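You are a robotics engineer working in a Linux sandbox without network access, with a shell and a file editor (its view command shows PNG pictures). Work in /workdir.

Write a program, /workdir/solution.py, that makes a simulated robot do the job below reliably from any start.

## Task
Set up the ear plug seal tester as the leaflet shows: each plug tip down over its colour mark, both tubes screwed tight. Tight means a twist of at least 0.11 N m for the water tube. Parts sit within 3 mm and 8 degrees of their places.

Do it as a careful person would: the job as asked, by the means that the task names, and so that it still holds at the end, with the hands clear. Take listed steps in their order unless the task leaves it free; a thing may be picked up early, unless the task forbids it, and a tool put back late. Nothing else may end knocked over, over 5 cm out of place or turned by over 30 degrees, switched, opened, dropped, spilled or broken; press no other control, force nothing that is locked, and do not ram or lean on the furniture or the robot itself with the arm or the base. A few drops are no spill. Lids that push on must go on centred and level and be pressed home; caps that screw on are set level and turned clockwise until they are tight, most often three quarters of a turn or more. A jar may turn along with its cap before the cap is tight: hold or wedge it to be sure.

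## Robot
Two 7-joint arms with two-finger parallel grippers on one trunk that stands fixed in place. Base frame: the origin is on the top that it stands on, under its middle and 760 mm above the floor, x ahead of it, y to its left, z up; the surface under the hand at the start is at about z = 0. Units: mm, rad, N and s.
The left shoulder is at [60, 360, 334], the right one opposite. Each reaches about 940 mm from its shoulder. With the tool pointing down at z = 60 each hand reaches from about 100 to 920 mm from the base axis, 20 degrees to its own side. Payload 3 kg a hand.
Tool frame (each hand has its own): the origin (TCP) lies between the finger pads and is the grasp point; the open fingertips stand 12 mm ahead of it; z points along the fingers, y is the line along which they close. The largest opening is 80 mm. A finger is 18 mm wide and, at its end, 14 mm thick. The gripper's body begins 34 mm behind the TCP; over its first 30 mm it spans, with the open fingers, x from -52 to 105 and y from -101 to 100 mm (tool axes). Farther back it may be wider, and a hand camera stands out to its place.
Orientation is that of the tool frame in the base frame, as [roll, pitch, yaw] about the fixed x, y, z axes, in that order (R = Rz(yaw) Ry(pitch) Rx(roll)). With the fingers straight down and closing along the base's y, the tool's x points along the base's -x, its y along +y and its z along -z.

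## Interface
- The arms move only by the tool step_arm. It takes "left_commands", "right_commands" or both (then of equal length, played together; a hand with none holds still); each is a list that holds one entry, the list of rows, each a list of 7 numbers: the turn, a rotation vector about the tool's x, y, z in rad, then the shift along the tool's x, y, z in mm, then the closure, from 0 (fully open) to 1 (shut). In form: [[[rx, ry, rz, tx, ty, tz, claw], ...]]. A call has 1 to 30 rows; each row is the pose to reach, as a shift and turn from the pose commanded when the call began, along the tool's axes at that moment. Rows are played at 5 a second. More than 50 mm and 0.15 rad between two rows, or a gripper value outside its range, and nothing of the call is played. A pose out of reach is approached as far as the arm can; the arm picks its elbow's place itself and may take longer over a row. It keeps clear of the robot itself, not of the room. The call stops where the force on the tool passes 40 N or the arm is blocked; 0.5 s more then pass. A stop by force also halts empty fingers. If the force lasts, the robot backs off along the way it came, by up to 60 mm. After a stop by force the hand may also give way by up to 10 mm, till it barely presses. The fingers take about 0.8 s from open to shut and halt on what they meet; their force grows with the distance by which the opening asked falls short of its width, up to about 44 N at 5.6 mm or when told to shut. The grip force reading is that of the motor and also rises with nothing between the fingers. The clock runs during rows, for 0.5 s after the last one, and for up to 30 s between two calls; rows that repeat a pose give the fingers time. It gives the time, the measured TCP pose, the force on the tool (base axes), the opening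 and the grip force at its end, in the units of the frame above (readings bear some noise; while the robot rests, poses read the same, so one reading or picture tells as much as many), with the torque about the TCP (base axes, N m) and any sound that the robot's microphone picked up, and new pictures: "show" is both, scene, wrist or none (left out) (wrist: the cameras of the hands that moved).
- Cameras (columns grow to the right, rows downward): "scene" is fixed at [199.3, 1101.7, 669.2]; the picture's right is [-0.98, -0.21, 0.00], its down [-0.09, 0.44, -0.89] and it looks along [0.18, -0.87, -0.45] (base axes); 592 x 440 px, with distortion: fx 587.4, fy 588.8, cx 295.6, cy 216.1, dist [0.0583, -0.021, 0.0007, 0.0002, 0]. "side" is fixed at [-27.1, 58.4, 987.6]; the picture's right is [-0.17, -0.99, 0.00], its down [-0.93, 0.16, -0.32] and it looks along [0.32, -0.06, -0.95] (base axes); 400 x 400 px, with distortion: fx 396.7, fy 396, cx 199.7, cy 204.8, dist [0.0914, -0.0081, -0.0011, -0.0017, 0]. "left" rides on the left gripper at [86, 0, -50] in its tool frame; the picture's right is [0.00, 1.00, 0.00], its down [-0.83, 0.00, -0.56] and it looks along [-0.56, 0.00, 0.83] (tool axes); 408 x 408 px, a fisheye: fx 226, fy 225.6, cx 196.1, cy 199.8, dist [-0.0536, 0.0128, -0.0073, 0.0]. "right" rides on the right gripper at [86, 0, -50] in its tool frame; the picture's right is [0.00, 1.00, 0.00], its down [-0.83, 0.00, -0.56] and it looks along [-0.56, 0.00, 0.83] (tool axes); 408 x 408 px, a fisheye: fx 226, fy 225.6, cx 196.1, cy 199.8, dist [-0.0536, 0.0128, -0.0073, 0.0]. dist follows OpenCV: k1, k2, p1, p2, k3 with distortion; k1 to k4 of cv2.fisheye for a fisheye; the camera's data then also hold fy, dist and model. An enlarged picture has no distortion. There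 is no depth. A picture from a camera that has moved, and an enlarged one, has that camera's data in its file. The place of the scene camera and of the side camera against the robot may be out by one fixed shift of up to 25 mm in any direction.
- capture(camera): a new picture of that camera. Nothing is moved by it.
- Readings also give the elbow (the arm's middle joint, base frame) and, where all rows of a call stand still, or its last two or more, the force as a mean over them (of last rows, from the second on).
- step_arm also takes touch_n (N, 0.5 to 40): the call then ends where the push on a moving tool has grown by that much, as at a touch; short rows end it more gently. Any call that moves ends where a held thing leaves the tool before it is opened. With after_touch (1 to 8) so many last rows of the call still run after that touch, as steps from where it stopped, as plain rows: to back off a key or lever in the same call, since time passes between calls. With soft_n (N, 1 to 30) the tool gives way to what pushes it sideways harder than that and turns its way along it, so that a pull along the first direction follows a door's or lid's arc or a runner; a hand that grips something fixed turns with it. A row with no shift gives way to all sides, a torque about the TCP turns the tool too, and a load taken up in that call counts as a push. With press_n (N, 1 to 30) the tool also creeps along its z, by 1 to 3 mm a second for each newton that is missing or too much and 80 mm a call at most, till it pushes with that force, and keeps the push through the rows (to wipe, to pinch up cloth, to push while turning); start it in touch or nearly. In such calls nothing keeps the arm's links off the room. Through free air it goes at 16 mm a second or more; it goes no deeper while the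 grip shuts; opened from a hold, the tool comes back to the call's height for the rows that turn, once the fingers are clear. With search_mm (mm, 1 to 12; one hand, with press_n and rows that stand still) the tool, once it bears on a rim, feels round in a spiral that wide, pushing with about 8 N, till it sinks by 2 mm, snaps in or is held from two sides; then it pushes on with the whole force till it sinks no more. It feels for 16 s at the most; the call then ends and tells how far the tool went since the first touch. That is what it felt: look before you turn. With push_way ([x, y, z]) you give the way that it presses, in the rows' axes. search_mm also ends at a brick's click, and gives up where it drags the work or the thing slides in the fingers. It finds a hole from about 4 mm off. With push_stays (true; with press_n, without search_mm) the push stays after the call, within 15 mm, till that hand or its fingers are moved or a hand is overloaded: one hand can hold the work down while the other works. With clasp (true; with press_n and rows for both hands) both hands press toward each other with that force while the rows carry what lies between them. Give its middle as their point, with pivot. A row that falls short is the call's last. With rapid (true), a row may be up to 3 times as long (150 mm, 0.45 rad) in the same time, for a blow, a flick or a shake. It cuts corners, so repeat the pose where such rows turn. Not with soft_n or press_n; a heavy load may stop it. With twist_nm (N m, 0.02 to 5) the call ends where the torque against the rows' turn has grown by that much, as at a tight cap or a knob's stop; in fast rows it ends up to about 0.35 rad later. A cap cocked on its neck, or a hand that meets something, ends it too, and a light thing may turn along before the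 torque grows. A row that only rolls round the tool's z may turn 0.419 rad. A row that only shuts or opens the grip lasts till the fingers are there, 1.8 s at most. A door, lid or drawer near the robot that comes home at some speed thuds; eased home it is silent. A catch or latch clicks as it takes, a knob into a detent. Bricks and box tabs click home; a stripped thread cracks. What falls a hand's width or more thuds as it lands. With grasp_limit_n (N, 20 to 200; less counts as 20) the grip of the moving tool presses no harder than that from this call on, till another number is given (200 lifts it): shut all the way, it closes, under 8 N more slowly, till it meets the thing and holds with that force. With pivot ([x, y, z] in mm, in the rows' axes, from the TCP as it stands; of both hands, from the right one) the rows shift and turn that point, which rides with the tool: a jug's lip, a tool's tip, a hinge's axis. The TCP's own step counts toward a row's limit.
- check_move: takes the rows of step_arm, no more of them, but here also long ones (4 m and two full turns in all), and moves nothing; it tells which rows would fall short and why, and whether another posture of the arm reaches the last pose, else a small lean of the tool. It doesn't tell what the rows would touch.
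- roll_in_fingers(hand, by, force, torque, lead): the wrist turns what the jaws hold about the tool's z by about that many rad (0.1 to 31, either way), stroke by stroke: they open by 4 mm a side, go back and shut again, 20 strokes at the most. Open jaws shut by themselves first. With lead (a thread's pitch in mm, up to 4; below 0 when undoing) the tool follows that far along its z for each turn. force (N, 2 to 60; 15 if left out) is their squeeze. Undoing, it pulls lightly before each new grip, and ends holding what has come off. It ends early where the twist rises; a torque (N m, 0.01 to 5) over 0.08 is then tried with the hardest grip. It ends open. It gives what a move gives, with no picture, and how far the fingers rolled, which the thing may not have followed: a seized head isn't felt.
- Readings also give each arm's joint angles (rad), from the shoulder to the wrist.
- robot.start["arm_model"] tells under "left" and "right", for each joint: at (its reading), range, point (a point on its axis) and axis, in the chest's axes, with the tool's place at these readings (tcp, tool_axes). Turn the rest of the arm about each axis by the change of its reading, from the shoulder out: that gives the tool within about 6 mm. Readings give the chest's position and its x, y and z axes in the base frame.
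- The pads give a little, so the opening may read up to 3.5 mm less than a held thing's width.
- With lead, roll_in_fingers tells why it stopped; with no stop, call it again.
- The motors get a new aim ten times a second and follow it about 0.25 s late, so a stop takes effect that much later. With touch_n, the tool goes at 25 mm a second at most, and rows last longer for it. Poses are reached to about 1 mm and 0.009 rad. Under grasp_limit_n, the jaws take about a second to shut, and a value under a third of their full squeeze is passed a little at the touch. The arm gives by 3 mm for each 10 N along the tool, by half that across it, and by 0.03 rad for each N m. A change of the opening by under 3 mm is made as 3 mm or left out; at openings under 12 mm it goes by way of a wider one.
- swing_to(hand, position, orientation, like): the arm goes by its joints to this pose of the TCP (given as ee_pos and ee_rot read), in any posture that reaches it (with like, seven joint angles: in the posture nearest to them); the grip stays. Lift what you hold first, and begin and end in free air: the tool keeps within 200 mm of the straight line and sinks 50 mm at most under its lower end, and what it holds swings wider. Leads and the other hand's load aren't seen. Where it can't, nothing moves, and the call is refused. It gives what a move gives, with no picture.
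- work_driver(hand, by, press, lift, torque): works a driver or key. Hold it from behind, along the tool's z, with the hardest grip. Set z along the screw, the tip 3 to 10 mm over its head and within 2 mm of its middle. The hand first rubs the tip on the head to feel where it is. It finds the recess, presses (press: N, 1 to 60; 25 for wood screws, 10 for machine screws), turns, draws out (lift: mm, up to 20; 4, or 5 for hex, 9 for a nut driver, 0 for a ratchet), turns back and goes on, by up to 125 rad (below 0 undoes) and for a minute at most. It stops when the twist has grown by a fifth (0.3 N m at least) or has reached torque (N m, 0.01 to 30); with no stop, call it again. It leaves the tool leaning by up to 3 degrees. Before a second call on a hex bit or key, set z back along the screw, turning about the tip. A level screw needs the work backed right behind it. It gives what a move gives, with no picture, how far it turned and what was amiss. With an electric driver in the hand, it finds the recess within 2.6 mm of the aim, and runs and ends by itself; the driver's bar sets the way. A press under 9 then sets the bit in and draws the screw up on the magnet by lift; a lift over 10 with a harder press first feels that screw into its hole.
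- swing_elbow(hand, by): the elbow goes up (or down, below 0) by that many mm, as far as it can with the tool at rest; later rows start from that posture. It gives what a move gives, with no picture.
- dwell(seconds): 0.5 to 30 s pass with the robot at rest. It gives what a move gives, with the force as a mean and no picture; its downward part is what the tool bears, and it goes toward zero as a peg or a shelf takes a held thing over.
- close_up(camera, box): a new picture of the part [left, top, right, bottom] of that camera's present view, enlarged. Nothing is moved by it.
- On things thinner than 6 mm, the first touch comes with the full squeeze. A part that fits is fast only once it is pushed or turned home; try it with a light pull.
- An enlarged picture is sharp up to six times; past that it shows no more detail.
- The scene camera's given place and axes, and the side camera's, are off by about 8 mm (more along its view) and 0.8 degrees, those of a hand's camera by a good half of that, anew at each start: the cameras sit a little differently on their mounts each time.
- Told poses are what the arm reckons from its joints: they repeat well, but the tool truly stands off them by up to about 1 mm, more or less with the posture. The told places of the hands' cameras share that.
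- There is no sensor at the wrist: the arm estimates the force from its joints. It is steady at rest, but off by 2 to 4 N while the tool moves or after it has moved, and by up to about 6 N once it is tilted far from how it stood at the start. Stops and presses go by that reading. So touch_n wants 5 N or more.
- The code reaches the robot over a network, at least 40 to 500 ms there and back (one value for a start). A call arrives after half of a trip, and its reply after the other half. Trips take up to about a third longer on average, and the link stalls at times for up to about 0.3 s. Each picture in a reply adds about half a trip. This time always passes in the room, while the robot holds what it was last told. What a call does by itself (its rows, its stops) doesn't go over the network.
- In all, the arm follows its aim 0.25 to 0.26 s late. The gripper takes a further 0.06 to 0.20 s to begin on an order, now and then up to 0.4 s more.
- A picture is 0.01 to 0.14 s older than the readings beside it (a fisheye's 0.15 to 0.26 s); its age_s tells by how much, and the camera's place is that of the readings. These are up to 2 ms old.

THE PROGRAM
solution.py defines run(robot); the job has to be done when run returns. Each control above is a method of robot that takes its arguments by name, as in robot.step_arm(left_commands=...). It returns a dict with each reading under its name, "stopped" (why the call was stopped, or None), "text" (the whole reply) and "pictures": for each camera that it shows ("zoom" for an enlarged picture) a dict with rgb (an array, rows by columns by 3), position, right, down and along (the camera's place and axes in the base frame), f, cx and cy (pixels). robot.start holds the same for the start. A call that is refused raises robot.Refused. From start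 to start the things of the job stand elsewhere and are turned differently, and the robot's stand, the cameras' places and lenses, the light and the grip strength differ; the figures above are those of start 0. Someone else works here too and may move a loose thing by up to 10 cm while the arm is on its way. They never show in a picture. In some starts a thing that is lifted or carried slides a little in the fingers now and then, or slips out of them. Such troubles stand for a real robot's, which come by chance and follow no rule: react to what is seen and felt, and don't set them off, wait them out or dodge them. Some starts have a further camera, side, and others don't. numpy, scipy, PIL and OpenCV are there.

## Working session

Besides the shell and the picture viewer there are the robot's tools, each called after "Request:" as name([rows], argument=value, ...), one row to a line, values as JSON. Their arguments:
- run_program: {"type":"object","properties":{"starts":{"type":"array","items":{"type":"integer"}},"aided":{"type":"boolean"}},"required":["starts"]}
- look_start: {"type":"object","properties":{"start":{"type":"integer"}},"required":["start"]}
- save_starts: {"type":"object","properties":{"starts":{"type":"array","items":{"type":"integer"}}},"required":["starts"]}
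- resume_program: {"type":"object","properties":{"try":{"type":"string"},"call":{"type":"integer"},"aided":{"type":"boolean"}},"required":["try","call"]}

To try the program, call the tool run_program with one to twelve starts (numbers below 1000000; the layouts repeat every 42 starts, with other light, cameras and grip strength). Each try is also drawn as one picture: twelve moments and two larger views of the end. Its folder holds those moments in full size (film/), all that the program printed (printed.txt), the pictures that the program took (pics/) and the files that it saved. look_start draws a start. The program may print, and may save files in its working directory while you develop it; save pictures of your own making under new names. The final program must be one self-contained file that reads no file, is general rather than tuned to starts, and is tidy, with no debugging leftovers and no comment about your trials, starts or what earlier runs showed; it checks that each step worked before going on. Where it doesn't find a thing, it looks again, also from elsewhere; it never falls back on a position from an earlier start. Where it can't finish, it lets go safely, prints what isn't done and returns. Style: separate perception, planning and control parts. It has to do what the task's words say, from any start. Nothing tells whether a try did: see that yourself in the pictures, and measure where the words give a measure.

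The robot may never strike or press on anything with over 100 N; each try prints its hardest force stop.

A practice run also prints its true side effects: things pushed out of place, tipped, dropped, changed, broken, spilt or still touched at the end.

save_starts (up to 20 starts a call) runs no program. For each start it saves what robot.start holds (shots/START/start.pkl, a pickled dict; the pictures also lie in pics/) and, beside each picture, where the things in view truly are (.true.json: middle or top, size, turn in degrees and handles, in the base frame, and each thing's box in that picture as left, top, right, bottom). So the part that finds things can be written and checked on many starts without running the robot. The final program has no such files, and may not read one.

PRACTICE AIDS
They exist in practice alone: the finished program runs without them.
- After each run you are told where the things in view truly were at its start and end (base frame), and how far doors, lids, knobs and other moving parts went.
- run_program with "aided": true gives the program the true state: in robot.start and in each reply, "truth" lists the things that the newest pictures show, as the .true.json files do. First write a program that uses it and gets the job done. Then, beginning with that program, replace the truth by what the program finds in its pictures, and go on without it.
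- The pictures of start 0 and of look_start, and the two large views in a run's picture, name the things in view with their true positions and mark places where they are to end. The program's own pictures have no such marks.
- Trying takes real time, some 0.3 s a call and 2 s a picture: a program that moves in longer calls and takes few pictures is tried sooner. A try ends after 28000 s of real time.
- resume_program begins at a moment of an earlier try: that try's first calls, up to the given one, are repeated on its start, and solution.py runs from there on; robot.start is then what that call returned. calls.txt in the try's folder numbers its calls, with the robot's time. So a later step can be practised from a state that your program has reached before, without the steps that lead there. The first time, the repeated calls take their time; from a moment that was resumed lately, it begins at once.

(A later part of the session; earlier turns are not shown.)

```bash
cd /workdir/dev && cat src/20_edges.py src/30_scene.py
```

```text
# ======================================================================================
# Perception
# ======================================================================================

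MOUNT = shift([86.2, 0, -50.2]) @ turn(Y, -0.598) @ turn(Z, np.pi / 2)
DIRECTIONS = 12
LIKELY, SURE = 0.25, 0.38


def sample(image, uv):
    flat = uv.reshape(len(uv), -1, 2).astype(np.float32)
    return cv2.remap(image, flat, None, cv2.INTER_LINEAR).reshape(uv.shape[:-1] + image.shape[2:])


def ramp(values, zero, one):
    return np.clip((values - zero) / (one - zero), 0, 1)


def remembered(method):
    """Makes a picture's method work out each of its results only once."""
    def lookup(self, *arguments):
        key = (method.__name__, *arguments)
        if key not in self.memory:
            self.memory[key] = method(self, *arguments)
        return self.memory[key]
    return lookup


class Picture:
    """A picture without distortion, its camera's pose, and the solids that may hide things in it."""

    def __init__(self, rgb, pose, focal, centre, blinds=()):
        self.rgb, self.pose, self.focal = rgb, pose, focal
        self.centre, self.blinds = np.asarray(centre, float), list(blinds)
        self.size, self.eye, self.memory = np.array(rgb.shape[1::-1]), spot(pose), {}

    def project(self, points):
        local = (points - self.eye) @ self.pose[:3, :3]
        return self.centre + self.focal * local[..., :2] / np.maximum(local[..., 2:], 1.0)

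    def on_level(self, uv, height):
        """The points at a height that are seen at the given pixels."""
        ray = (np.asarray(uv, float) - self.centre) / self.focal @ self.pose[:3, :2].T + self.pose[:3, 2]
        return self.eye + ray * ((height - self.eye[2]) / np.minimum(ray[..., 2], -1e-3))[..., None]

    def scale(self, point):
        """Pixels to a millimetre at a point."""
        return self.focal / max((point - self.eye) @ self.pose[:3, 2], 20.0)

    def shows(self, points):
        uv = self.project(points)
        seen = ((uv > 2) & (uv < self.size - 3)).all(-1)
        for blind in self.blinds:
            seen &= ~blind.cuts(self.eye, points)
        return seen

    def normals(self, points, tangents):
        return unit(self.project(points + 0.05 * tangents) - self.project(points))[..., ::-1] * [1, -1]

    @remembered
    def slopes(self, blur):
        """Colour gradients along columns and rows, in units of the picture's grain."""
        smooth = cv2.GaussianBlur(np.sqrt(self.rgb.astype(np.float32) + 10), (0, 0), blur)
        dx, dy = (cv2.Sobel(smooth, cv2.CV_32F, i, 1 - i, scale=blur / 8) for i in (1, 0))
        grain = np.percentile(np.hypot(norm(dx[::3, ::3]), norm(dy[::3, ::3])), 30) + 0.01
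        return dx / grain, dy / grain

    @remembered
    def edge_maps(self, cell):
        """For each direction: how much more of an edge each cell holds than the cells round it."""
        dx, dy = self.slopes(max(0.8, cell / 4))
        xx, xy, yy = ((a * b).sum(-1) for a, b in ((dx, dx), (dx, dy), (dy, dy)))
        strength = np.maximum(np.sqrt(np.hypot(xx - yy, 2 * xy)) - 1.0, 0)
        strength, angle = strength / (strength + 2.5), np.arctan2(2 * xy, xx - yy)
        maps = []
        for direction in np.arange(DIRECTIONS, dtype=np.float32) * np.float32(2 * np.pi / DIRECTIONS):
            edge = cv2.dilate(strength * ramp(np.cos(angle - direction), 0.55, 0.92), np.ones((cell | 1,) * 2))
            edge = cv2.GaussianBlur(edge[::cell, ::cell], (0, 0), 0.6)
            maps.append(edge - cv2.blur(edge, (15, 15)))
        return np.array(maps)

    @remembered
    def colours(self):
        """How well each pixel has each of the parts' colours, from 0 to 1."""
        red, green, blue = np.moveaxis(np.log(cv2.GaussianBlur(self.rgb.astype(np.float32), (0, 0), 1.0) + 6), -1, 0)
        usual = np.log(np.float32(min(np.median(self.rgb[..., 1]), 110) + 6))
        grey = ramp(np.abs(red - blue), 0.32, 0.2)
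        return {"blue": ramp(blue - red, 0.5, 0.75),
                "yellow": ramp(green - blue, 0.4, 0.7),
                "peach": ramp(red - green, 0.03, 0.09) * ramp(green - blue, 0.45, 0.33) * ramp(red - usual, 0, 0.25),
                "black": grey * ramp(green - usual, -0.1, -0.35),
                "white": grey * ramp(green - usual, -0.05, 0.2)}

    def has_colour(self, name, point, reach):
        """Whether a colour shows anywhere within reach (mm) of a point."""
        span = reach * self.scale(point)
        (left, top), (right, bottom) = np.maximum(self.project(point) + [[-span], [span]], 0).astype(int)
        return (self.colours()[name][top:bottom, left:right] > 0.5).sum() > 20 * self.scale(point) ** 2

    def match(self, points, tangents, is_line, reach):
        """For points on a model's edges: the nearest strong image edges, their normals and weights."""
        uv, normal = self.project(points), self.normals(points, tangents)
        steps = np.arange(-np.ceil(reach) - 1, np.ceil(reach) + 1.1, 0.5)
        dx, dy = (sample(g, uv[:, None] + steps[:, None] * normal[:, None]) for g in self.slopes(1.0))
        for slope in (dx, dy):
            slope[is_line] = 3 * np.gradient(slope[is_line], axis=1)
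        nx, ny = normal.T[:, :, None, None]
        across, astray = norm(dx * nx + dy * ny), norm(dy * nx - dx * ny)
        strength = np.maximum(across - 1.5 * astray - 0.7, 0)[:, 1:-1]
        before, here, after = across[:, :-2], across[:, 1:-1], across[:, 2:]
        merit = np.log1p(strength) * (here >= before) * (here > after) * np.exp(-0.7 * (steps[1:-1] / reach) ** 2)
        best = np.arange(len(uv)), merit.argmax(1)
        peak = 0.25 * (after - before)[best] / np.maximum((2 * here - before - after)[best], 1e-6)
        weight = (strength / (strength + 2.0))[best] * (merit[best] > 0)
        return uv + (steps[1:-1][best[1]] + np.clip(peak, -0.5, 0.5))[:, None] * normal, normal, weight


class Match:
    """A posed shape's edges, each paired with an edge of a picture that lies within reach (mm)."""

    def __init__(self, shape, pose, picture, reach):
        points, tangents, plain = shape.edges(spot(inverse(pose), picture.eye))
        seen = (plain > 0.2) & picture.shows(apply(pose, points))
        self.picture, self.points, self.plain = picture, points[seen], plain[seen]
        self.share = self.plain.sum() / plain.sum()
        self.reach = max(1.5, reach * picture.scale(spot(pose, shape.middle)))
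        self.targets, self.normals, self.weights = np.zeros((0, 2)), np.zeros((0, 2)), np.zeros(0)
        if seen.any():
            self.targets, self.normals, strength = picture.match(
                apply(pose, self.points), tangents[seen] @ pose[:3, :3].T, shape.is_line[seen], self.reach)
            self.weights = strength * self.plain

    def errors(self, pose):
        return np.sum((self.picture.project(apply(pose, self.points)) - self.targets) * self.normals, 1)

    def trust(self, errors):
        return self.weights / (1 + (errors / (0.7 * self.reach)) ** 2) ** 2


def refine(matches, poses_of, values, doubt):
    """Gauss-Newton steps on the values that give each match's pose; doubt is how far from 0 each may be."""
    def errors(values):
        return [match.errors(pose) for match, pose in zip(matches, poses_of(values))]

    base = np.concatenate(errors(values))
    jacobian = np.stack([(np.concatenate(errors(values + d)) - base) / 1e-4 for d in 1e-4 * np.eye(len(values))], 1)
    prior = 4 / np.square(doubt)
    for _ in range(3):
        residuals = errors(values)
        trust = np.concatenate([match.trust(r) for match, r in zip(matches, residuals)])
        values = values - np.linalg.solve(jacobian.T @ (jacobian * trust[:, None]) + np.diag(prior),
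                                          jacobian.T @ (trust * np.concatenate(residuals)) + prior * values)
    return values


LOOSE = np.array([0.3, 0.3, 0.3, 10, 10, 6])
LEVEL = np.array([0.004, 0.004, 0.3, 10, 10, 0.4])


def fit(shape, pose, pictures, doubt=LOOSE, axes=np.eye(4)):
    """Moves a pose till the shape's edges lie on the pictures'; doubt is for turns and shifts in the axes."""
    frame = shift(spot(pose, shape.middle) - spot(axes)) @ axes
    rest, values = inverse(frame) @ pose, np.zeros(6)

    def poses_of(values):
        return [frame @ from_step(values) @ rest] * len(pictures)

    for reach in np.geomspace(1.6 * shape.grain, 0.45, 5):
        matches = [Match(shape, pose, picture, reach) for picture in pictures]
        values = refine(matches, poses_of, values, doubt)
        pose = poses_of(values)[0]
    return pose


def rating(shape, pose, picture):
    """How well a picture bears out a pose, from 0 to 1, by the edges and the colours that it should show."""
    match = Match(shape, pose, picture, 0.7)
    score = match.trust(match.errors(pose)).sum() / max(match.plain.sum(), 12.0)
    for colour, points in shape.colours.items():
        points = apply(pose, points)
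        points = points[picture.shows(points)]
        if len(points):
            score *= ramp(sample(picture.colours()[colour], picture.project(points)).mean(), 0.15, 0.55)
    return score


def slide(shape, poses, picture, reach):
    """Slides each pose level by up to reach (mm) to where it suits the picture; returns poses and scores."""
    middles = spot(poses, shape.middle)
    scale = picture.scale(middles[0])
    cell = max(2, round(shape.grain * scale))
    span = int(np.ceil(reach * scale / cell))
    points, tangents, weights = shape.edges(spot(inverse(poses), picture.eye))
    points = apply(poses, points)
    normals = picture.normals(points, tangents @ np.swapaxes(poses[:, :3, :3], 1, 2))
    layers = np.round(np.arctan2(normals[..., 1], normals[..., 0]) * DIRECTIONS / np.pi).astype(int) % DIRECTIONS
    weights, maps = weights / weights.sum(1, keepdims=True), picture.edge_maps(cell)
    for colour, spots in shape.colours.items():
        points = np.concatenate([points, apply(poses, spots)], 1)
        layers = np.pad(layers, ((0, 0), (0, len(spots))), constant_values=len(maps))
        weights = np.pad(weights, ((0, 0), (0, len(spots))), constant_values=0.3 / len(spots))
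        maps = np.concatenate([maps, picture.colours()[colour][None, ::cell, ::cell]])
    width = 2 * span + 1
    windows = sliding_window_view(np.pad(maps, ((0, 0), (width, width), (width, width))), (width, width), (1, 2))
    corners = np.round(picture.project(points) / cell).astype(int) + span + 1
    corners = np.clip(corners, 0, np.array(windows.shape[2:0:-1]) - 1)
    totals = np.array([weight[weight > 0] @ windows[layer[weight > 0], *corner[weight > 0].T[::-1]].reshape(-1, width ** 2)
                       for weight, layer, corner in zip(weights.astype(np.float32), layers, corners)])
    offsets = cell * (np.stack(np.divmod(totals.argmax(1), width)[::-1], 1) - span)
    return shift(picture.on_level(picture.project(middles) + offsets, middles[:, 2]) - middles) @ poses, totals.max(1)


def resting_poses(shape, quick=False):
    """The ways in which a shape may stand, lean or lie on a level at z = 0, with its middle over the origin."""
    if shape.is_round:
        rings = [(0, 1), (22, 10), (shape.lying_tilt, 32), (180, 1)]
        if not quick:
            rings += [(11, 6), (36, 16), (56, 22), (shape.lying_tilt - 14, 28), (shape.lying_tilt + 14, 28), (160, 8)]
        poses = np.concatenate([turn(Z, around(count)) @ turn(Y, np.radians(tilt)) for tilt, count in rings])
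    elif shape is DECK:
        poses = np.concatenate([turn(Z, around(48) / 2) @ lean for lean in
                                (np.eye(4), *turn(Y, [-0.25, 0.25]), *turn(X, [-0.12, 0.12]))])
    else:
        poses = turn(Z, around(96))
    lowest = apply(poses, shape.surface)[..., 2].min(1)
    return shift(-np.c_[spot(poses, shape.middle)[:, :2], lowest]) @ poses


@dataclass(eq=False)
class Part:
    shape: Shape
    pose: np.ndarray
    score: float = 1.0

    @property
    def middle(self):
        return spot(self.pose, self.shape.middle)

    @property
    def axis(self):
        return self.pose[:3, 2]

    def surface(self):
        return apply(self.pose, self.shape.surface)

    def solids(self):
        return [solid.moved(self.pose) for solid in self.shape.solids]


def best_fit(shape, poses, pictures, **options):
    """Fits each of a few poses and returns the part that all the pictures bear out best."""
    fitted = [fit(shape, pose, pictures, **options) for pose in poses]
    parts = [Part(shape, pose, min(rating(shape, pose, picture) for picture in pictures)) for pose in fitted]
    return max(parts, key=lambda part: part.score)


def seek(shape, poses, pictures, reach, count=3, **options):
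    """The part that the pictures show within reach of one of many poses."""
    poses, scores = slide(shape, poses, pictures[-1], reach)
    return best_fit(shape, poses[np.argsort(-scores)[:count]], pictures, **options)


def calibrate(sightings, board_level):
    """The correction to a hand camera's mount, and the stand's pose, from pictures and the stand in each."""
    guess = levelled(sightings[0][1], board_level)
    pictures = [picture for picture, _ in sightings]

    def poses_of(values):
        back, stand = inverse(from_step(values[:6])), guess @ from_step(values[6:])
        return [picture.pose @ back @ inverse(picture.pose) @ stand for picture in pictures]

    def mismatch(values):
        errors = [picture.project(apply(pose, STAND.rims[::4, 0])) - picture.project(apply(seen, STAND.rims[::4, 0]))
                  for (picture, seen), pose in zip(sightings, poses_of(values))]
        return np.r_[np.ravel(errors), values / doubt]

    doubt = np.array([0.02, 0.02, 0.02, 8, 8, 8, 0.001, 0.001, 0.2, 30, 30, 0.3])
    values = least_squares(mismatch, np.zeros(12), x_scale=doubt, loss="soft_l1").x
    for reach in (2.0, 1.2, 0.8):
        matches = [Match(STAND, pose, picture, reach) for picture, pose in zip(pictures, poses_of(values))]
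        values = refine(matches, poses_of, values, doubt)
    return from_step(values[:6]), levelled(guess @ from_step(values[6:]), board_level)


def levelled(pose, height):
    """A pose set upright, with its origin at a height."""
    return shift((height - pose[2, 3]) * Z) @ swing(pose[:3, 2], Z, spot(pose)) @ pose


def furnishings():
    """Keep-out zones in the stand's frame: leaflet, mouse, laptop, tripod, ear block and plug case."""
    laptop = turn(Z, 0.45)
    return [Solid(shift([244, 135, 124]) @ turn(Y, 0.524), [1, 211, 153], pad=3),
            block((252, 362), (-80, 350), (-9, 135)),
            Solid(shift([177, -401, 8]) @ turn(Z, 0.68), [40, 21, 9], pad=9),
            Solid(shift([313, -590, 36]) @ laptop, [125, 170, 45], pad=5),
            Solid(shift([203, -640, 155]) @ laptop, [25, 170, 165], pad=10),
            block((-93, 127), (-650, -535), (-9, 410), pad=10),
            block((-107, 113), (-710, -505), (-9, 31)),
            block((-70, 6), (428, 540), (-9, 33), pad=2),
            block((-88, 24), (446, 522), (-9, 33), pad=2),
            drum(24, (-9, 32), (358, -136))]


BOARD_LEVEL = 9.0
BOARD = [block((-92, 148), (-350, 350), (-BOARD_LEVEL, 0)), block((-57, -31), (-260, -160), (0, 19)),
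         block((64, 104), (171, 179), (0, 8)), block((64, 104), (281, 289), (0, 8))]
MAST = [block((-65, 62), (-50, 50), (0, 105)), block((-190, 5), (-35, 35), (0, 950), pad=10)]


class Scene:
    """What is known of the bench: the furnishings, the stand, the seats filled and the parts lying about."""

    def __init__(self, stand):
        self.bench = self.stand = stand
        self.board = [solid.moved(stand) for solid in BOARD]
        self.room = [solid.moved(stand) for solid in furnishings()] + MAST
        self.loose, self.filled = [], []

    def seated(self, seat):
        return Part(seat.shape, self.stand @ seat.pose)

    def tester(self):
        return [Part(STAND, self.stand)] + [self.seated(seat) for seat in self.filled]

    def solids(self, but=None):
        return (self.room + self.board + [solid for part in self.tester() for solid in part.solids()]
                + [solid.padded(2) for part in self.loose if part is not but for solid in part.solids()])

    def level(self, points):
        """The height of the table, the board, the stand's plate or the deck under each point."""
        out = np.zeros(points.shape[:-1])
        for solid in [self.board[0]] + [part.solids()[0] for part in self.tester() if not part.shape.is_round]:
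            over = (np.abs(solid.local(points)[..., :2]) < solid.half[:2]).all(-1)
            out = np.where(over, spot(solid.pose)[2] + solid.half[2], out)
        return out

    def free_spots(self, part):
        """The roomiest place on the board to either side of the stand, for setting a part down."""
        others = [solid for solid in self.solids(but=part) if solid is not self.board[0]]
        for side in (1, -1):
            spots = apply(self.bench, np.mgrid[-10:100:25, 140:270:25, 0:1].reshape(3, -1).T * [1, side, 1])
            room = np.minimum.reduce([solid.distance(spots + 5 * Z) for solid in others])
            merit = np.minimum(room, 65) - 0.1 * norm(spots - spot(self.bench, [40, 0, 0]))
            if room[merit.argmax()] > 32:
                yield spots[merit.argmax()]


def mark_colours(picture, stand):
    """The colour of the mark by each of the stand's two stations."""
    marks = apply(stand, np.array([dots(2, PLATE_TOP, centre) for centre in MARKS]))
    first, second = sample(picture.colours()["yellow"], picture.project(marks)).mean(1)
    return ("yellow", "black") if first >= second else ("black", "yellow")


def candidates(shape, pictures, scene):
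    """Parts of one shape that pictures from one place may show on the bench, the likeliest first."""
    grid = np.mgrid[-40:720:40, -600:601:40, 0:1].reshape(3, -1).T.astype(float)
    grid[:, 2] = scene.level(grid)
    middles = grid + 0.7 * shape.middle
    margins = np.array([np.minimum(uv := p.project(middles), p.size - uv).min(1) * p.shows(middles) for p in pictures])
    resting, guesses = resting_poses(shape, quick=True), []
    for point, middle, margin, index in zip(grid, middles, margins.max(0), margins.argmax(0)):
        picture = pictures[index]
        if margin > 10 and all(picture.has_colour(colour, middle, 22 + 0.5 * shape.height) for colour in shape.colours):
            poses, scores = slide(shape, shift(point) @ resting, picture, 24)
            poses = poses[np.argsort(-scores)[:2]]
            if Match(shape, poses[0], picture, 1).share > 0.7:
                guesses.append((scores.max(), poses, [picture]))
    guesses.sort(key=lambda guess: -guess[0])
    parts = sorted((best_fit(shape, *guess[1:]) for guess in guesses[:10]), key=lambda part: -part.score)
    return [part for i, part in enumerate(parts) if all(norm(part.middle - p.middle) > 20 for p in parts[:i])]


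def steadied(part, eye, scene):
    """The nearest pose in which the part stands or lies flat, and is seen from the eye in the same place."""
    tilt, rests = angle_between(part.axis, Z), np.radians([0, part.shape.lying_tilt, 180])
    pose = turn(unit(np.cross(Z, part.axis)), rests[np.abs(rests - tilt).argmin()] - tilt, part.middle) @ part.pose
    ray = part.middle - eye
    return shift(ray * (scene.level(part.middle) - apply(pose, part.shape.surface)[:, 2].min()) / ray[2]) @ pose


def locate(guess, pictures, scene, reach):
    """A loose part as the pictures show it, sought in all its attitudes within reach of a guess."""
    shape, resting = guess.shape, resting_poses(guess.shape)
    free = max(seek(shape, shift(guess.middle - spot(resting, shape.middle)) @ resting, pictures, reach, 4),
               seek(shape, guess.pose[None], pictures, reach), key=lambda part: part.score)
    flat = seek(shape, steadied(free, pictures[-1].eye, scene)[None], pictures, 8, doubt=LEVEL)
    return flat if flat.score > 0.85 * free.score else free


def locate_held(part, picture, tool):
    """A part in the fingers, where it may have slid and tipped about the line along which they close."""
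    tipped = turn(tool[:3, 1], np.linspace(-0.42, 0.42, 13), spot(tool, 6 * Z)) @ part.pose
    ways = [way * d for way in (Z, tool[:3, 2], part.axis) for d in np.arange(-12, 13, 1.5)]
    options = dict(doubt=np.array([0.02, 0.3, 0.05, 1.2, 0.6, 4]), axes=tool)
    stayed = best_fit(part.shape, [part.pose], [picture], **options)
    slid = seek(part.shape, (shift(ways)[:, None] @ tipped).reshape(-1, 4, 4), [picture], 0, 5, **options)
    return stayed if stayed.score > 0.9 * slid.score else slid


def locate_seated(part, picture):
    """A part at its seat, where it may stand too high or askew."""
    leans = [np.eye(4)] + [turn(axis, 0.15, spot(part.pose)) for axis in heading(around(6))]
    poses = [shift(rise * Z) @ lean @ part.pose for rise in range(0, 20, 2) for lean in leans]
    options = dict(doubt=np.array([0.1, 0.1, 0.05, 1, 1, 3]))
    home = best_fit(part.shape, [part.pose], [picture], **options)
    other = seek(part.shape, np.array(poses), [picture], 2, **options)
    return home if home.score > 0.85 * other.score else other
```

```bash
cd /workdir/dev && cat src/40_kin.py src/50_plan.py
```

```text
# ======================================================================================
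# Planning
# ======================================================================================

def hand_solids(gap):
    """The gripper in its tool frame: fingers, body, side box, camera and its stalk."""
    solids = []
    for side in (-1, 1):
        solids.append(block((-9, 9), side * (gap / 2 + np.array([0, 14])), (-10, 12), spacing=6))
        solids.append(block((-10.5, 10.5), side * (gap / 2 + np.array([7, 24])), (-35, -8)))
    return solids + [
        block((-22, 22), (-102, 102), (-150, -34), spacing=24, pad=2),
        block((-53, -22), (-18, 18), (-84, -35), spacing=18, pad=2),
        Solid(shift([88, 0, -67]) @ turn(Y, -0.6), [15, 15, 14], spacing=15, pad=3),
        block((22, 80), (-8, 8), (-100, -66), spacing=35, pad=2)]


class Space:
    """The solids that one arm has to keep clear of; the table top at z = 0 is always among them."""

    def __init__(self, solids):
        self.solids = solids
        self.frames = inverse(np.array([solid.pose for solid in solids]))
        self.half, self.rounded, self.pad = (np.array([[getattr(solid, name)] for solid in solids])
                                             for name in ("half", "rounded", "pad"))

    def distances(self, points):
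        """From each solid (rows) to each of the points (columns)."""
        return surface_distance(apply(self.frames, points), self.half, self.rounded) - self.pad

    def distance(self, points):
        return np.minimum(self.distances(points.reshape(-1, 3)).min(0).reshape(points.shape[:-1]), points[..., 2])

    def clearance(self, body, poses, enough=20.0):
        """How far solids that ride on a frame stay from everything, at each pose of that frame."""
        out, back = np.full(len(poses), enough), inverse(poses)
        for piece in body:
            points = apply(poses, piece.points())
            out = np.minimum(out, points[..., 2].min(1) - piece.pad)
            close = self.distances(spot(poses, spot(piece.pose))) < norm(piece.half) + piece.pad + enough
            for index in np.flatnonzero(close.any(1)):
                solid, which = self.solids[index], close[index] & (out > -8)
                if which.any():
                    gaps = solid.distance(points[which]).min(1) - piece.pad
                    if np.median(solid.half) < 30 and gaps.min() < 30:
                        gaps = np.minimum(gaps, piece.distance(apply(back[which], solid.points())).min(1) - solid.pad)
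                    out[which] = np.minimum(out[which], gaps)
        return out


def signed_angle(axis, a, b):
    return np.arctan2(np.cross(a, b) @ axis, np.sum(a * b, -1) - (a @ axis) * (b @ axis))


def two_turns(first, second, a, b, branch):
    """Angles about two square axes, the second applied first, that take direction a to b."""
    a, b = np.broadcast_arrays(unit(a), unit(b))
    u, v = b @ first, a @ second
    rest = 1 - u * u - v * v
    w = branch * np.sqrt(np.where(rest > 0, rest, np.nan))
    between = np.stack([u, v, w], -1) @ np.array([first, second, np.cross(first, second)])
    return signed_angle(first, between, b), signed_angle(second, a, between)


class Chain:
    """One arm's kinematics and the balls that cover its links."""

    def __init__(self, model, chest):
        self.at, self.limits = np.array(model["at"]), np.array(model["range"])
        self.points = apply(chest, np.array(model["point"]))
        self.axes = unit(np.array(model["axis"]) @ chest[:3, :3].T)
        tool = shift(model["tcp"])
        tool[:3, :3] = Rotation.from_matrix(np.array(model["tool_axes"]).T).as_matrix()
        self.tool_at = chest @ tool
        shoulder, _, upper, elbow, wrist, _, flange = self.points
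        forearm = self.axes[4] * np.sign(self.axes[4] @ (wrist - elbow))
        balls = [(2, shoulder + f * (upper - shoulder), 62) for f in (0.35, 0.6, 0.85)]
        balls += [(3, elbow + d * self.axes[3], 62) for d in (-50, 50)]
        balls += [(4, wrist - d * forearm, 60) for d in (290, 220, 0)]
        balls += [(4, wrist - d * forearm + 75 * self.axes[5], 52) for d in (150, 75, 0)]
        balls += [(5, flange - d * self.tool_at[:3, 2], 52) for d in (147, 92, 37)]
        self.ball_links, self.ball_centres, self.radii = (np.array(column) for column in zip(*balls))

    def joint(self, index, change):
        return turn(self.axes[index], change, self.points[index])

    def links(self, joints):
        moves = [self.joint(i, joints[..., i] - self.at[i]) for i in range(7)]
        return list(itertools.accumulate(moves, np.matmul))

    def tool(self, joints):
        return self.links(joints)[-1] @ self.tool_at

    def balls(self, joints):
        links = self.links(joints)
        return np.stack([spot(links[i], c) for i, c in zip(self.ball_links, self.ball_centres)], -2)

    def pedestal(self):
        x, y, z = self.points[0]
        column = [drum(radius, (0, top), (x, y), pad=2) for radius, top in ((73, 35), (68, 70), (64, 105), (60, z))]
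        return column + [block((x - 155, x + 17), (y - 95, y + 95), (0, 16), pad=1),
                         block((x - 155, x + 8), (y - 84, y + 84), (0, 100), pad=2)]

    def solids(self, joints):
        """The moving links, as obstacles for the other arm."""
        shoulder = Solid(shift(self.points[0]) @ turn(self.axes[0], joints[0]), [0, 70, 30], pad=64)
        return [shoulder] + [Solid(shift(c), [0, 0, 0], pad=r + 10) for c, r in zip(self.balls(joints), self.radii)]

    def postures(self, pose, last=None):
        """Joint angles that reach a pose, for each of many angles of the last joint."""
        last = np.linspace(*self.limits[6], 64) if last is None else last
        shoulder, elbow, wrist = self.points[[0, 3, 4]]
        rest = pose @ inverse(self.tool_at) @ self.joint(6, self.at[6] - last)
        upper, lower = shoulder - elbow, wrist - elbow
        reach = norm(spot(rest, wrist) - shoulder)
        cosine = (upper @ upper + lower @ lower - reach ** 2) / (2 * norm(upper) * norm(lower))
        bend = signed_angle(self.axes[3], lower, upper)
        q4 = bend - np.sign(bend) * np.arccos(np.where(np.abs(cosine) < 1, cosine, np.nan))
        found = []
        for wrist_branch, shoulder_branch in itertools.product((-1, 1), repeat=2):
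            q5, q6 = two_turns(self.axes[4], self.axes[5], spot(inverse(rest), shoulder) - wrist,
                               spot(self.joint(3, -q4), shoulder) - wrist, wrist_branch)
            ball = (rest @ self.joint(5, -q6) @ self.joint(4, -q5) @ self.joint(3, -q4))[:, :3, :3]
            q1, q2 = two_turns(self.axes[0], self.axes[1], self.axes[2], ball @ self.axes[2], shoulder_branch)
            twist = (self.joint(1, -q2) @ self.joint(0, -q1))[:, :3, :3] @ ball
            q3 = signed_angle(self.axes[2], self.axes[1], twist @ self.axes[1])
            found.append(np.stack([q1, q2, q3, q4, q5, q6, last - self.at[6]], -1) + self.at)
        found = np.concatenate(found)
        found = found[np.isfinite(found).all(1)]
        middle = self.limits.mean(1)
        found = (found - middle + np.pi) % (2 * np.pi) - np.pi + middle
        return found[self.slack(found).min(1) > 0.04]

    def follow(self, joints, pose):
        """The posture that the arm slides into when its tool goes straight to a pose, or None."""
        for _ in range(40):
            links = np.array(self.links(joints))
            tool = links[-1] @ self.tool_at
            error = np.r_[to_step(pose @ inverse(tool))[:3], (spot(pose) - spot(tool)) / 300]
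            if norm(error) < 1e-3:
                return joints if self.slack(joints).min() > 0 else None
            axes = np.einsum("nij,nj->ni", links[:, :3, :3], self.axes)
            arms = spot(tool) - np.einsum("nij,nj->ni", links[:, :3, :3], self.points) - spot(links)
            jacobian = np.c_[axes, np.cross(axes, arms) / 300]
            step = jacobian @ np.linalg.solve(jacobian.T @ jacobian + 1e-3 * np.eye(6), error)
            joints = joints + step * min(1, 0.2 / norm(step))
        return None

    def slack(self, joints):
        """How far each joint is from its end; the stretched elbow counts as an end."""
        low = np.maximum(self.limits[:, 0], [-9, -9, -9, 0.68, -9, -9, -9])
        return np.minimum(joints - low, self.limits[:, 1] - joints)

    def strain(self, joints):
        """Low for postures with the elbow up and all joints far from their ends."""
        near_end = np.maximum(0, 1 - self.slack(joints) / 0.35)
        awkward = ramp(np.abs(joints[..., [1, 3, 4]]), np.array([1.1, 2.8, 1.8]), np.array([1.5, 3.0, 2.6]))
        return 2.0 * (near_end ** 2).sum(-1) + 3.0 * awkward.sum(-1) + np.square(joints[..., [2, 4]]) @ [0.5, 0.15]


class Router:
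    """Finds clear postures and joint paths for one arm and what rides on its tool."""

    def __init__(self, chain, space, body):
        self.chain, self.space, self.body = chain, space, body

    def link_clearance(self, joints):
        gaps = self.space.distance(self.chain.balls(joints)) - self.chain.radii
        return gaps[..., 1:].min(-1)

    def posture(self, pose, near=None):
        """The easiest clear posture for a pose and its cost, or None."""
        found = self.chain.postures(pose)
        cost = self.chain.strain(found) + (0 if near is None else 0.15 * norm(found - near))
        best = np.argsort(cost)[:12]
        best = best[self.link_clearance(found[best]) > 12]
        return (found[best[0]], cost[best[0]]) if len(best) else None

    def can_slide(self, joints, pose):
        reached = self.chain.follow(joints, pose)
        return reached is not None and self.link_clearance(reached) > 12

    def is_clear(self, a, b):
        """Whether the straight joint path keeps a margin that grows with the distance from its ends."""
        joints = np.linspace(a, b, 4 + int(norm(b - a) / 0.04))
        if self.link_clearance(joints)[1:-1].min() < min(10, *self.link_clearance(joints[[0, -1]]) - 2):
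            return False
        poses = self.chain.tool(joints)
        gaps = self.space.clearance(self.body, poses)
        way = np.r_[0, np.cumsum(norm(np.diff(spot(poses), axis=0)))]
        need = np.minimum(np.minimum(gaps[0] + 0.1 * way, gaps[-1] + 0.1 * (way[-1] - way)) - 3, 14)
        return bool((gaps >= need).all())

    def route(self, start, goal, barred=()):
        """Postures from start to goal with clear straight paths between them, or None."""
        nodes = [start, goal]
        for joints in (start, goal, (start + goal) / 2):
            for rise in (50, 120, 220, 330):
                nodes.append(self.chain.follow(joints, shift(rise * Z) @ self.chain.tool(joints)))
            nodes += [np.array([joints[0] + joints[2], lean, 0, bend, 0, np.pi - bend - lean, joints[6]])
                      for lean, bend in ((-0.6, 2.6), (-0.5, 2.1))]
        nodes = np.array([n for n in nodes if n is not None])
        usable = (self.space.clearance(self.body, self.chain.tool(nodes)) > 16) & (self.chain.slack(nodes).min(1) > 0)
        usable[:2] = True
        nodes = nodes[usable]
        queue, reached = [(0.0, 0.0, [0])], set()
        while queue:
            _, length, path = heapq.heappop(queue)
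            here = path[-1]
            if here in reached:
                continue
            if len(path) > 1:
                leg = nodes[path[-2:]]
                if any(np.abs(leg - b).max() < 0.1 for b in barred) or not self.is_clear(*leg):
                    continue
            if here == 1:
                return nodes[path]
            reached.add(here)
            for other in set(range(len(nodes))) - reached:
                onward = length + 0.2 + norm(nodes[other] - nodes[here])
                heapq.heappush(queue, (onward + norm(goal - nodes[other]), onward, path + [other]))
        return None


CLUTTER = block((-300, 1000), (-800, 800), (0, 84))
TRANSIT_HEIGHT = 98.0
LEAST_STRAIN = 0.3
SIGHT_LINE = Solid(shift([55, 0, -24]) @ turn(Y, 0.72), [35, 0, 0], spacing=7)


@dataclass(eq=False)
class Grip:
    """A way to hold a part: the tool's pose in the part's frame, the part's width there, and a cost."""
    pose: np.ndarray
    width: float
    cost: float

    @property
    def from_above(self):
        return self.pose[2, 2] < -0.999


def round_grips(shape, width, section, heights):
    """Grips across a round section of a part, from above and leaning to all degrees."""
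    axis = np.outer(np.arange(*section, 0.5), Z)
    own, hand = Space([solid.moved(shift(500 * Z)) for solid in shape.solids]), hand_solids(width + 1)
    leans = np.radians([14, 26, 36, 44, 52, 60, 75, 90, 108, 128, 140])
    for lean, (rank, height), aside in itertools.product([0, *leans, *-leans], enumerate(heights), (0, 4, 7.5)):
        pose = shift([aside * np.sign(lean), 0, height]) @ turn(Y, lean) @ DOWN
        on_pads = np.clip(8.5 - np.abs(apply(inverse(pose), axis) - 3 * Z).max(1), 0, 3).sum() / 2
        if (lean or not aside) and on_pads > 11 and own.clearance(hand, shift([500 * Z]) @ pose)[0] > 0.2:
            yield Grip(pose, width, 1.5 * abs(lean) + 0.5 * bool(lean) + 0.3 * rank + 0.03 * aside
                       + 2 * ramp(on_pads, 22, 11))


def end_grips(shape):
    """Grips on both ends of a round part that lies on its side."""
    for spin in (np.pi / 2, -np.pi / 2):
        beside = shift(shape.middle + max(shape.radius - 3, 8.5) * X) @ turn(Y, np.pi / 2) @ DOWN
        yield Grip(beside @ turn(Z, spin), shape.height, 4.5 + 3 * (shape in PLUGS.values()))


def deck_grips():
    """Grips across the deck's width and, at a price, across one of its necks."""
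    for lean in np.radians([0, 14, -14, 26, -26, 38, -38]):
        raised = shift((12 * np.cos(lean) + 9 * abs(np.sin(lean)) + 1.4) * Z) @ turn(Y, lean) @ DOWN
        for y, spin in itertools.product((0, 22, -22), (np.pi / 2, -np.pi / 2)):
            yield Grip(shift(y * Y) @ turn(Z, spin) @ raised, 48, 3 * abs(lean) + 0.05 * abs(y))
        for centre, spin in itertools.product(SEATS, around(8)):
            yield Grip(shift([*centre, 10]) @ turn(Z, spin) @ raised, 28.3, 3 * abs(lean) + 3 + abs(np.sin(spin)))


SECTIONS = {CUP: [(36, (2, 40), (34, 39, 28, 10, 3))],
            TUBE: [(34, (18, 74), (61, 68, 32)), (38.8, (0, 16), (8, 3, -1))],
            CANAL: [(26, (20, 29.5), (33.3, 29, 25, 21)), (20, (1, 20), (6, 2))],
            **{plug: [(6.2, (20, 29.5), (30.5, 28, 33, 24, 20))] for plug in PLUGS.values()}}


@functools.cache
def grips(shape):
    kinds = [deck_grips()] if shape is DECK else [end_grips(shape)] + [round_grips(shape, *s) for s in SECTIONS[shape]]
    return sorted(itertools.chain(*kinds), key=lambda grip: grip.cost)


@dataclass
class Approach:
    """A tool pose at a part, the opening that the fingers come or go with, and the posture that reaches it."""
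    pose: np.ndarray
    back: float
    opening: float
    joints: np.ndarray
    cost: float

    @property
    def near(self):
        """The pose from which the hand comes in along its fingers."""
        return self.pose @ shift(-self.back * Z)


@dataclass
class Plan:
    """How one arm takes a part and where it puts it: on its seat, or somewhere to be gripped anew."""
    grip: Grip
    pick: Approach
    goal: np.ndarray
    place: Approach
    final: bool
    cost: float

    @property
    def on_tester(self):
        return self.final or self.goal[2, 3] > SHOULDER


class Planner:
    """Plans how one arm takes a part and puts it down, shunning tool poses that have failed before."""

    def __init__(self, part, chain, joints, space, shunned):
        self.part, self.chain, self.joints, self.space, self.shunned = part, chain, joints, space, shunned
        self.tool, self.memory = chain.tool(joints), {}

    def bias(self, pose):
        """A cost against poses that have failed, and a bonus for the one that the hand is about to reach."""
        return 3 * sum(is_close(pose, other, 25, 0.6) for other in self.shunned) - is_close(pose, self.tool, 70, 0.2)

    def clear_poses(self, poses, back, openings):
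        """Cost, opening and pose, for the tool poses that the hand can come into and be lifted out of."""
        for rank, opening in enumerate(openings):
            hand = hand_solids(opening)
            free = poses[self.space.clearance(hand, poses, 2.0) > 1]
            if len(free) and opening <= 80:
                ways = [free @ shift(-d * Z) for d in (0, back / 2, back)] + [shift(h * Z) @ free for h in (25, 60)]
                gaps = self.space.clearance(hand, np.concatenate(ways), 8.0).reshape(len(ways), -1).min(0)
                costs = rank + ramp(gaps, 8, 1) + 0.8 * ramp(self.space.clearance([SIGHT_LINE], free), 16, 4)
                yield from ((cost + self.bias(pose), opening, pose) for cost, pose in zip(costs[gaps > 1], free[gaps > 1]))

    def approach(self, poses, grip, openings, joints):
        """The best of the tool poses for a grip, with the fingers at one of the openings, or None."""
        shape, poses = self.part.shape, poses[poses[..., 2, 2] < -0.45]
        if not len(poses):
            return None
        back = 27 - apply(inverse(grip.pose), shape.surface)[:, 2].min() if shape.is_round else 40
        router, best = Router(self.chain, self.space, []), None
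        for cost, opening, pose in sorted(self.clear_poses(poses, back, openings), key=lambda option: option[0]):
            if best and cost + LEAST_STRAIN >= best.cost:
                break
            posture, strain = router.posture(pose, joints) or (None, np.inf)
            if cost + strain < (best.cost if best else np.inf) and all(
                    router.can_slide(posture, shift(80 * Z) @ pose @ shift(-d * Z)) for d in (0, back)):
                best = Approach(pose, back, opening, posture, cost + strain)
        return best

    @remembered
    def pick(self, grip, skew):
        """Round parts are taken at any turn about their axis; lying ones also askew, to swivel as the fingers shut."""
        part, pose, spins = self.part, self.part.pose, [0]
        if part.shape.is_round:
            leaning = np.arctan2(part.axis[1], part.axis[0]) * (angle_between(part.axis, Z) > 0.15)
            pose, spins = along(spot(pose), part.axis), leaning + around(24)
        poses = turn(Z, skew, spot(pose, spot(grip.pose) * Z)) @ pose @ turn(Z, spins) @ grip.pose
        width = grip.width / np.cos(skew) + 28 * abs(np.tan(skew))
        return self.approach(poses, grip, (width + 18, width + 8), self.joints)

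    def place(self, grip, goal, joints):
        spins = turn(Z, around(24 if self.part.shape.is_round else 2), spot(goal, self.part.shape.middle))
        return self.approach(spins @ goal @ grip.pose, grip, [grip.width + 12], joints)

    def plan(self, goals, price, limit):
        """The cheapest plan under a limit that brings the part to one of the goals; price 0 is for its seat."""
        shape, best = self.part.shape, None
        skews = (0, 0.35, -0.35, 0.65, -0.65) if abs(self.part.axis[2]) < 0.3 else (0,)
        ways = [(price + grip.cost + 2 * bool(skew) + 2 * abs(skew), grip, skew)
                for grip in grips(shape) for skew in skews if price or grip.from_above or not shape.is_round]
        for cost, grip, skew in sorted(ways, key=lambda way: way[0]):
            if cost + 2 * LEAST_STRAIN >= limit:
                break
            for goal in goals:
                pick = (goal @ grip.pose)[2, 2] < -0.45 and self.pick(grip, skew)
                place = pick and cost + pick.cost + LEAST_STRAIN < limit and self.place(grip, goal, pick.joints)
                if place and cost + pick.cost + place.cost < limit:
                    limit = cost + pick.cost + place.cost
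                    best = Plan(grip, pick, place.pose @ inverse(grip.pose), place, not price, limit)
        return best


def goal_tiers(part, seat, scene):
    """Where a part may go next, with a price: its seat, else upright on the board (a plug in its canal), else lying."""
    shape, home = part.shape, scene.seated(seat).pose
    spots = sorted(scene.free_spots(part), key=lambda point: norm(point - part.middle))
    yield 0, [home]
    if shape in PLUGS.values():
        yield 2, [shift(rise * Z) @ home for rise in (1.5, 4.5)]
    elif shape.is_round:
        yield 2, [shift(point) for point in spots]
    if shape.is_round:
        lying = turn(Y, np.radians([shape.lying_tilt, -shape.lying_tilt])) @ shift(-shape.middle)
        lying = shift(-apply(lying[0], shape.surface)[:, 2].min() * Z) @ lying
        yield 5, [shift(point) @ rest for point in spots for rest in lying]


def is_close(a, b, distance, angle):
    return bool(norm(spot(a) - spot(b)) < distance and np.sum(a[:3, :3] * b[:3, :3]) > 1 + 2 * np.cos(angle))


def over_goal(goal, held, tool):
    """The tool pose nearest to a given one that brings a part, held at a pose in the tool frame, to its goal."""
    now = tool @ held.pose
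    if held.shape.is_round:
        return shift(spot(goal) - spot(now)) @ swing(now[:3, 2], goal[:3, 2], spot(now)) @ tool
    return goal @ turn(Z, np.pi * (goal[:3, 0] @ now[:3, 0] < 0)) @ inverse(held.pose)


def raised(pose, body, least):
    """A tool pose lifted by at least so much, and till all that rides on the tool is over the clutter."""
    lowest = min(apply(pose, solid.points())[:, 2].min() for solid in body)
    return shift(max(least, TRANSIT_HEIGHT - lowest) * Z) @ pose


def viewpoint(target, distance, yaw, tilt, aside):
    """The tool pose whose camera sees a target at a distance, and at an angle aside from its axis."""
    turned = turn(Z, yaw) @ DOWN @ turn(Y, tilt)
    return shift(target - spot(turned @ MOUNT @ turn(X, aside), distance * Z)) @ turned
```

```bash
cd /workdir/dev && cat src/60_arm.py tail.py
```

```text
# ======================================================================================
# Control
# ======================================================================================

class Setback(Exception):
    """A step has not worked out."""


class Refusal(Setback):
    """The robot has refused a call, and nothing has moved."""


class Link:
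    """The connection to the robot, and its latest readings."""

    def __init__(self, robot):
        self.robot, self.readings = robot, dict(robot.start)

    def call(self, control, **arguments):
        try:
            reply = getattr(self.robot, control)(**arguments)
        except self.robot.Refused as refusal:
            raise Refusal(f"{control} was refused: {refusal}") from refusal
        self.readings.update(reply)
        return reply


class Arm:
    """One arm with its gripper and camera. What it holds is kept as a part posed in the tool frame."""

    def __init__(self, link, side):
        start = link.robot.start
        self.link, self.side, self.sign = link, side, 1 if side == "left" else -1
        self.chain = Chain(start["arm_model"][side], shift(start["chest position"]))
        self.lens, self.mount = start["pictures"][side], MOUNT
        self.closure, self.held, self.held_gap = 0.0, None, 0.0
        postures = self.chain.postures(shift([300, 390 * self.sign, 580]) @ DOWN)
        self.rest = postures[self.chain.strain(postures).argmin()]

    def reading(self, name):
        return np.array(self.link.readings[f"{self.side}_{name}"], float)

    @property
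    def pose(self):
        return from_step([*Rotation.from_euler("xyz", self.reading("ee_rot")).as_rotvec(), *self.reading("ee_pos")])

    @property
    def joints(self):
        return self.reading("joint angles")

    @property
    def gap(self):
        return float(self.reading("finger_gap"))

    def body(self):
        return hand_solids(self.gap) + (self.held.solids() if self.held else [])

    def load(self):
        """The held part, posed in the base frame."""
        return Part(self.held.shape, self.pose @ self.held.pose)

    def command(self, control, **arguments):
        """Whether a call ran to its end without being stopped."""
        stopped = self.link.call(control, **arguments)["stopped"]
        if self.held and self.gap < 0.5 * self.held_gap:
            name, self.held = self.held.shape.name, None
            raise Setback(f"the {name} slipped out of the fingers")
        return not stopped

    def play(self, steps, **options):
        rows = [[*map(float, step), self.closure] for step in steps]
        return self.command("step_arm", **{f"{self.side}_commands": [rows]}, **options)

    def move(self, pose, pace=20.0, **options):
        """Goes straight to a pose, so many mm a row; returns whether it got there without a stop."""
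        step = to_step(inverse(self.pose) @ pose)
        count = int(np.clip(np.ceil(max(norm(step[:3]) / 0.1, norm(step[3:]) / pace)), 1, 28))
        return self.play(np.outer(np.r_[1:count + 1, count, count] / count, step), **options)

    def rise(self, height, **options):
        return self.move(shift(height * Z) @ self.pose, **options)

    def swing(self, joints, pose=None):
        pose = self.chain.tool(joints) if pose is None else pose
        return self.command("swing_to", hand=self.side, position=spot(pose).tolist(), like=joints.tolist(),
                            orientation=Rotation.from_matrix(pose[:3, :3]).as_euler("xyz").tolist())

    def open(self, gap):
        self.closure, self.held = float(np.clip(1 - gap / 80, 0, 1)), None
        self.play(np.zeros((2, 6)))

    def shut(self, width, force):
        """Closes the fingers; returns whether they have met a thing of the given width."""
        self.closure = 1.0
        self.play(np.zeros((2, 6)), grasp_limit_n=force)
        return abs(self.gap + 1.2 - width) < 2.6

    def hold(self, part):
        self.held, self.held_gap = Part(part.shape, inverse(self.pose) @ part.pose), self.gap

    def press(self, force, rows=8, **options):
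        """Pushes straight down with a force, then takes the load off again; returns the pose under load."""
        self.play(np.zeros((rows, 6)), press_n=force, push_way=(-self.pose[2, :3]).tolist(), **options)
        loaded = self.pose
        self.rise(0.3 * np.clip(self.reading("wrist_force")[2] - 1, 0, force))
        return loaded

    def look(self, points, blinds=()):
        """An enlarged picture that takes in the given points."""
        tool, lens = self.pose, self.lens
        x, y, z = apply(inverse(tool @ self.mount), points).T
        angle = np.arctan2(np.hypot(x, y), z)
        radius = angle * np.polyval([*lens["dist"][::-1], 1], np.minimum(angle, 1.3) ** 2)
        uv = unit(np.c_[x, y]) * radius[:, None] * [lens["f"], lens["fy"]] + [lens["cx"], lens["cy"]]
        size = np.array(lens["rgb"].shape[1::-1])
        uv = np.clip(uv, 0, size)
        half = np.maximum(np.ptp(uv, axis=0) / 2, size / 12)
        centre = np.clip((uv.min(0) + uv.max(0)) / 2, half, size - half)
        box = np.r_[centre - half, centre + half].round().astype(int).tolist()
        zoom = self.link.call("close_up", camera=self.side, box=box)["pictures"]["zoom"]
        own = [solid.moved(tool) for solid in hand_solids(self.gap)[:5]]
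        return Picture(zoom["rgb"], tool @ self.mount, zoom["f"], (zoom["cx"], zoom["cy"]), own + list(blinds))

    def look_round(self, point, radius, blinds=()):
        return self.look(point + radius * heading(around(4)), blinds)

    def look_at(self, part, margin, blinds=()):
        surface = part.surface()
        return self.look(surface + margin * unit(surface - part.middle) + margin / 2 * np.sign(surface - part.middle), blinds)


# ---------------- dev logging ----------------
import pickle, time, traceback
np.set_printoptions(precision=1, suppress=True, linewidth=200)
LOG, LINES, STATE = [], [], {'t': 0, 'truth': []}
TN = {'drip cup': 'drip cup', 'ear canal': 'model ear canal', 'yellow plug': 'test ear plug', 'black plug': 'test ear plug', 'deck': 'tester deck', 'water tube': 'water tube', 'stand': 'tester stand'}
def say(*a): LINES.append('%d %.0f ' % (STATE.get('n', 0), STATE['t']) + ' '.join(str(x) for x in a))
def desc(p):
    s = '%s %s t%.0f r%.2f' % (p.shape.name, p.middle, np.degrees(angle_between(p.axis, Z)), p.score)
    T = [t for t in STATE['truth'] if t['name'] == TN[p.shape.name]]
    if T:
        t = min(T, key=lambda t: norm(p.middle - t['centre'])); s += ' | err %s t%d' % (p.middle - t['centre'], t['tilt'])
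    return s + ' #%d' % (len(LOG) - 1)
def wrap(owner, name, after):
    f = owner[name] if isinstance(owner, dict) else getattr(owner, name)
    def g(*a, **k):
        t0 = time.process_time(); r = f(*a, **k); after(r, time.process_time() - t0, *a, **k); return r
    if isinstance(owner, dict): owner[name] = g
    else: setattr(owner, name, g)
def _call(r, dt, self, control, **k):
    STATE['n'] = STATE.get('n', 0) + 1; STATE['t'] = self.readings['t']
    if r.get('truth'): STATE['truth'] = r['truth']
    side = k.get('hand') or ('left' if 'left_commands' in k else 'right')
    opts = {n: v for n, v in k.items() if n in ('touch_n', 'press_n', 'search_mm', 'twist_nm', 'grasp_limit_n')}
    extra = [l[:110] for l in r['text'].split('\n') if not l.startswith(('t:', 'left_', 'right_', 'chest', 'head')) and 'joints allow' not in l] if control != 'close_up' else []
    if extra or set(opts) - {'touch_n'} or opts.get('touch_n') == 6:
        say('  ', control[:5], side[0], opts, *[r[side + '_' + n] for n in ('ee_pos', 'wrist_force', 'torque', 'finger_gap')], 'q7 %.2f' % r[side + '_joint angles'][6], extra)
wrap(Link, 'call', _call)
def _look(r, dt, self, *a, **k):
    LOG.append(dict(rgb=cv2.imencode('.png', r.rgb)[1], pose=r.pose, f=r.focal, c=r.centre, blinds=[(b.pose, b.half, b.rounded) for b in r.blinds], tool=self.pose, truth=STATE['truth'], side=self.side, fits=[], call=STATE['n']))
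    r.index = len(LOG) - 1
wrap(Arm, 'look', _look)
def noter(tag, arg):
    def f(r, dt, *a, **k):
        pics = a[arg] if isinstance(a[arg], list) else [a[arg]]
        LOG[pics[-1].index]['fits'].append((tag, r.shape.name, r.pose, r.score, a[0].pose, [p.index for p in pics], [p.pose for p in [Part(STAND, STATE['crew'].scene.bench)]])); say(tag, desc(r))
    return f
wrap(globals(), 'locate', noter('loc', 1)); wrap(globals(), 'locate_held', noter('held', 1)); wrap(globals(), 'locate_seated', noter('seat', 1))
def _seek(r, dt, shape, poses, pics, *a, **k): STATE['seek'] = r
wrap(globals(), 'seek', _seek)
def _tester(r, dt, self, *a, **k):
    p = STATE['seek']; LOG[-1]['fits'].append(('tester', p.shape.name, p.pose, p.score, None, [len(LOG) - 1], None)); say('tester', desc(p), 'yaw %.1f' % np.degrees(to_step(self.crew.scene.stand)[2]))
wrap(Scout, 'look_at_tester', _tester)
wrap(Crew, '__init__', lambda r, dt, self, robot: STATE.update(crew=self))
wrap(Scout, 'calibrate', lambda r, dt, self, arm: say('cal', arm.side, r, spot(self.crew.scene.stand)))
wrap(Scout, 'survey', lambda r, dt, self, shapes: say('SURVEY %d/%d cpu %.0f' % (len(self.crew.scene.loose), len(shapes), dt)))
wrap(Fitter, 'plan', lambda r, dt, *a: say('PLAN', r[0].side, r[1].shape.name, 'final' if r[2].final else spot(r[2].goal), 'lean %.0f' % np.degrees(np.arctan2(-r[2].grip.pose[0, 2], -r[2].grip.pose[2, 2])), spot(r[2].grip.pose), 'open %.0f cost %.1f/%.1f cpu %.0f' % (r[2].pick.opening, r[2].pick.cost, r[2].cost, dt)))
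_sw = Arm.swing
def _swing(self, joints, pose=None):
    q0 = self.joints; o = STATE['crew'].other(self).joints
    try: r = _sw(self, joints, pose)
    except Refusal: say('REFUSED', self.side, q0.round(2).tolist(), joints.round(2).tolist(), o.round(2).tolist()); SW.append((self.side, q0, joints, o, None)); raise
    SW.append((self.side, q0, joints, o, self.joints))
    if np.abs(self.joints - joints)[[1, 3, 4, 5, 6]].max() > 0.3: say('QDIFF', joints.round(2).tolist(), self.joints.round(2).tolist())
    return r
Arm.swing = _swing; SW = []
wrap(Router, 'route', lambda r, dt, self, a, b, *k: r is None and (say('NOROUTE', a.round(2).tolist(), b.round(2).tolist(), self.link_clearance(np.array([a, b])), self.space.clearance(self.body, self.chain.tool(np.array([a, b]))))))
_init = Setback.__init__
Setback.__init__ = lambda self, *a: (_init(self, *a), say('SETBACK', *a))[0]
_run = run
def run(robot):
    w = time.time()
    try: _run(robot)
    except Exception: say(traceback.format_exc()); print(traceback.format_exc()[-600:])
    finally:
        print('t %.0f wall %.0f pics %d' % (STATE['t'], time.time() - w, len(LOG)))
        open('log.txt', 'w').write('\n'.join(LINES) + '\n'); pickle.dump(SW, open('sw.pkl', 'wb')); pickle.dump(LOG, open('log.pkl', 'wb'))
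```

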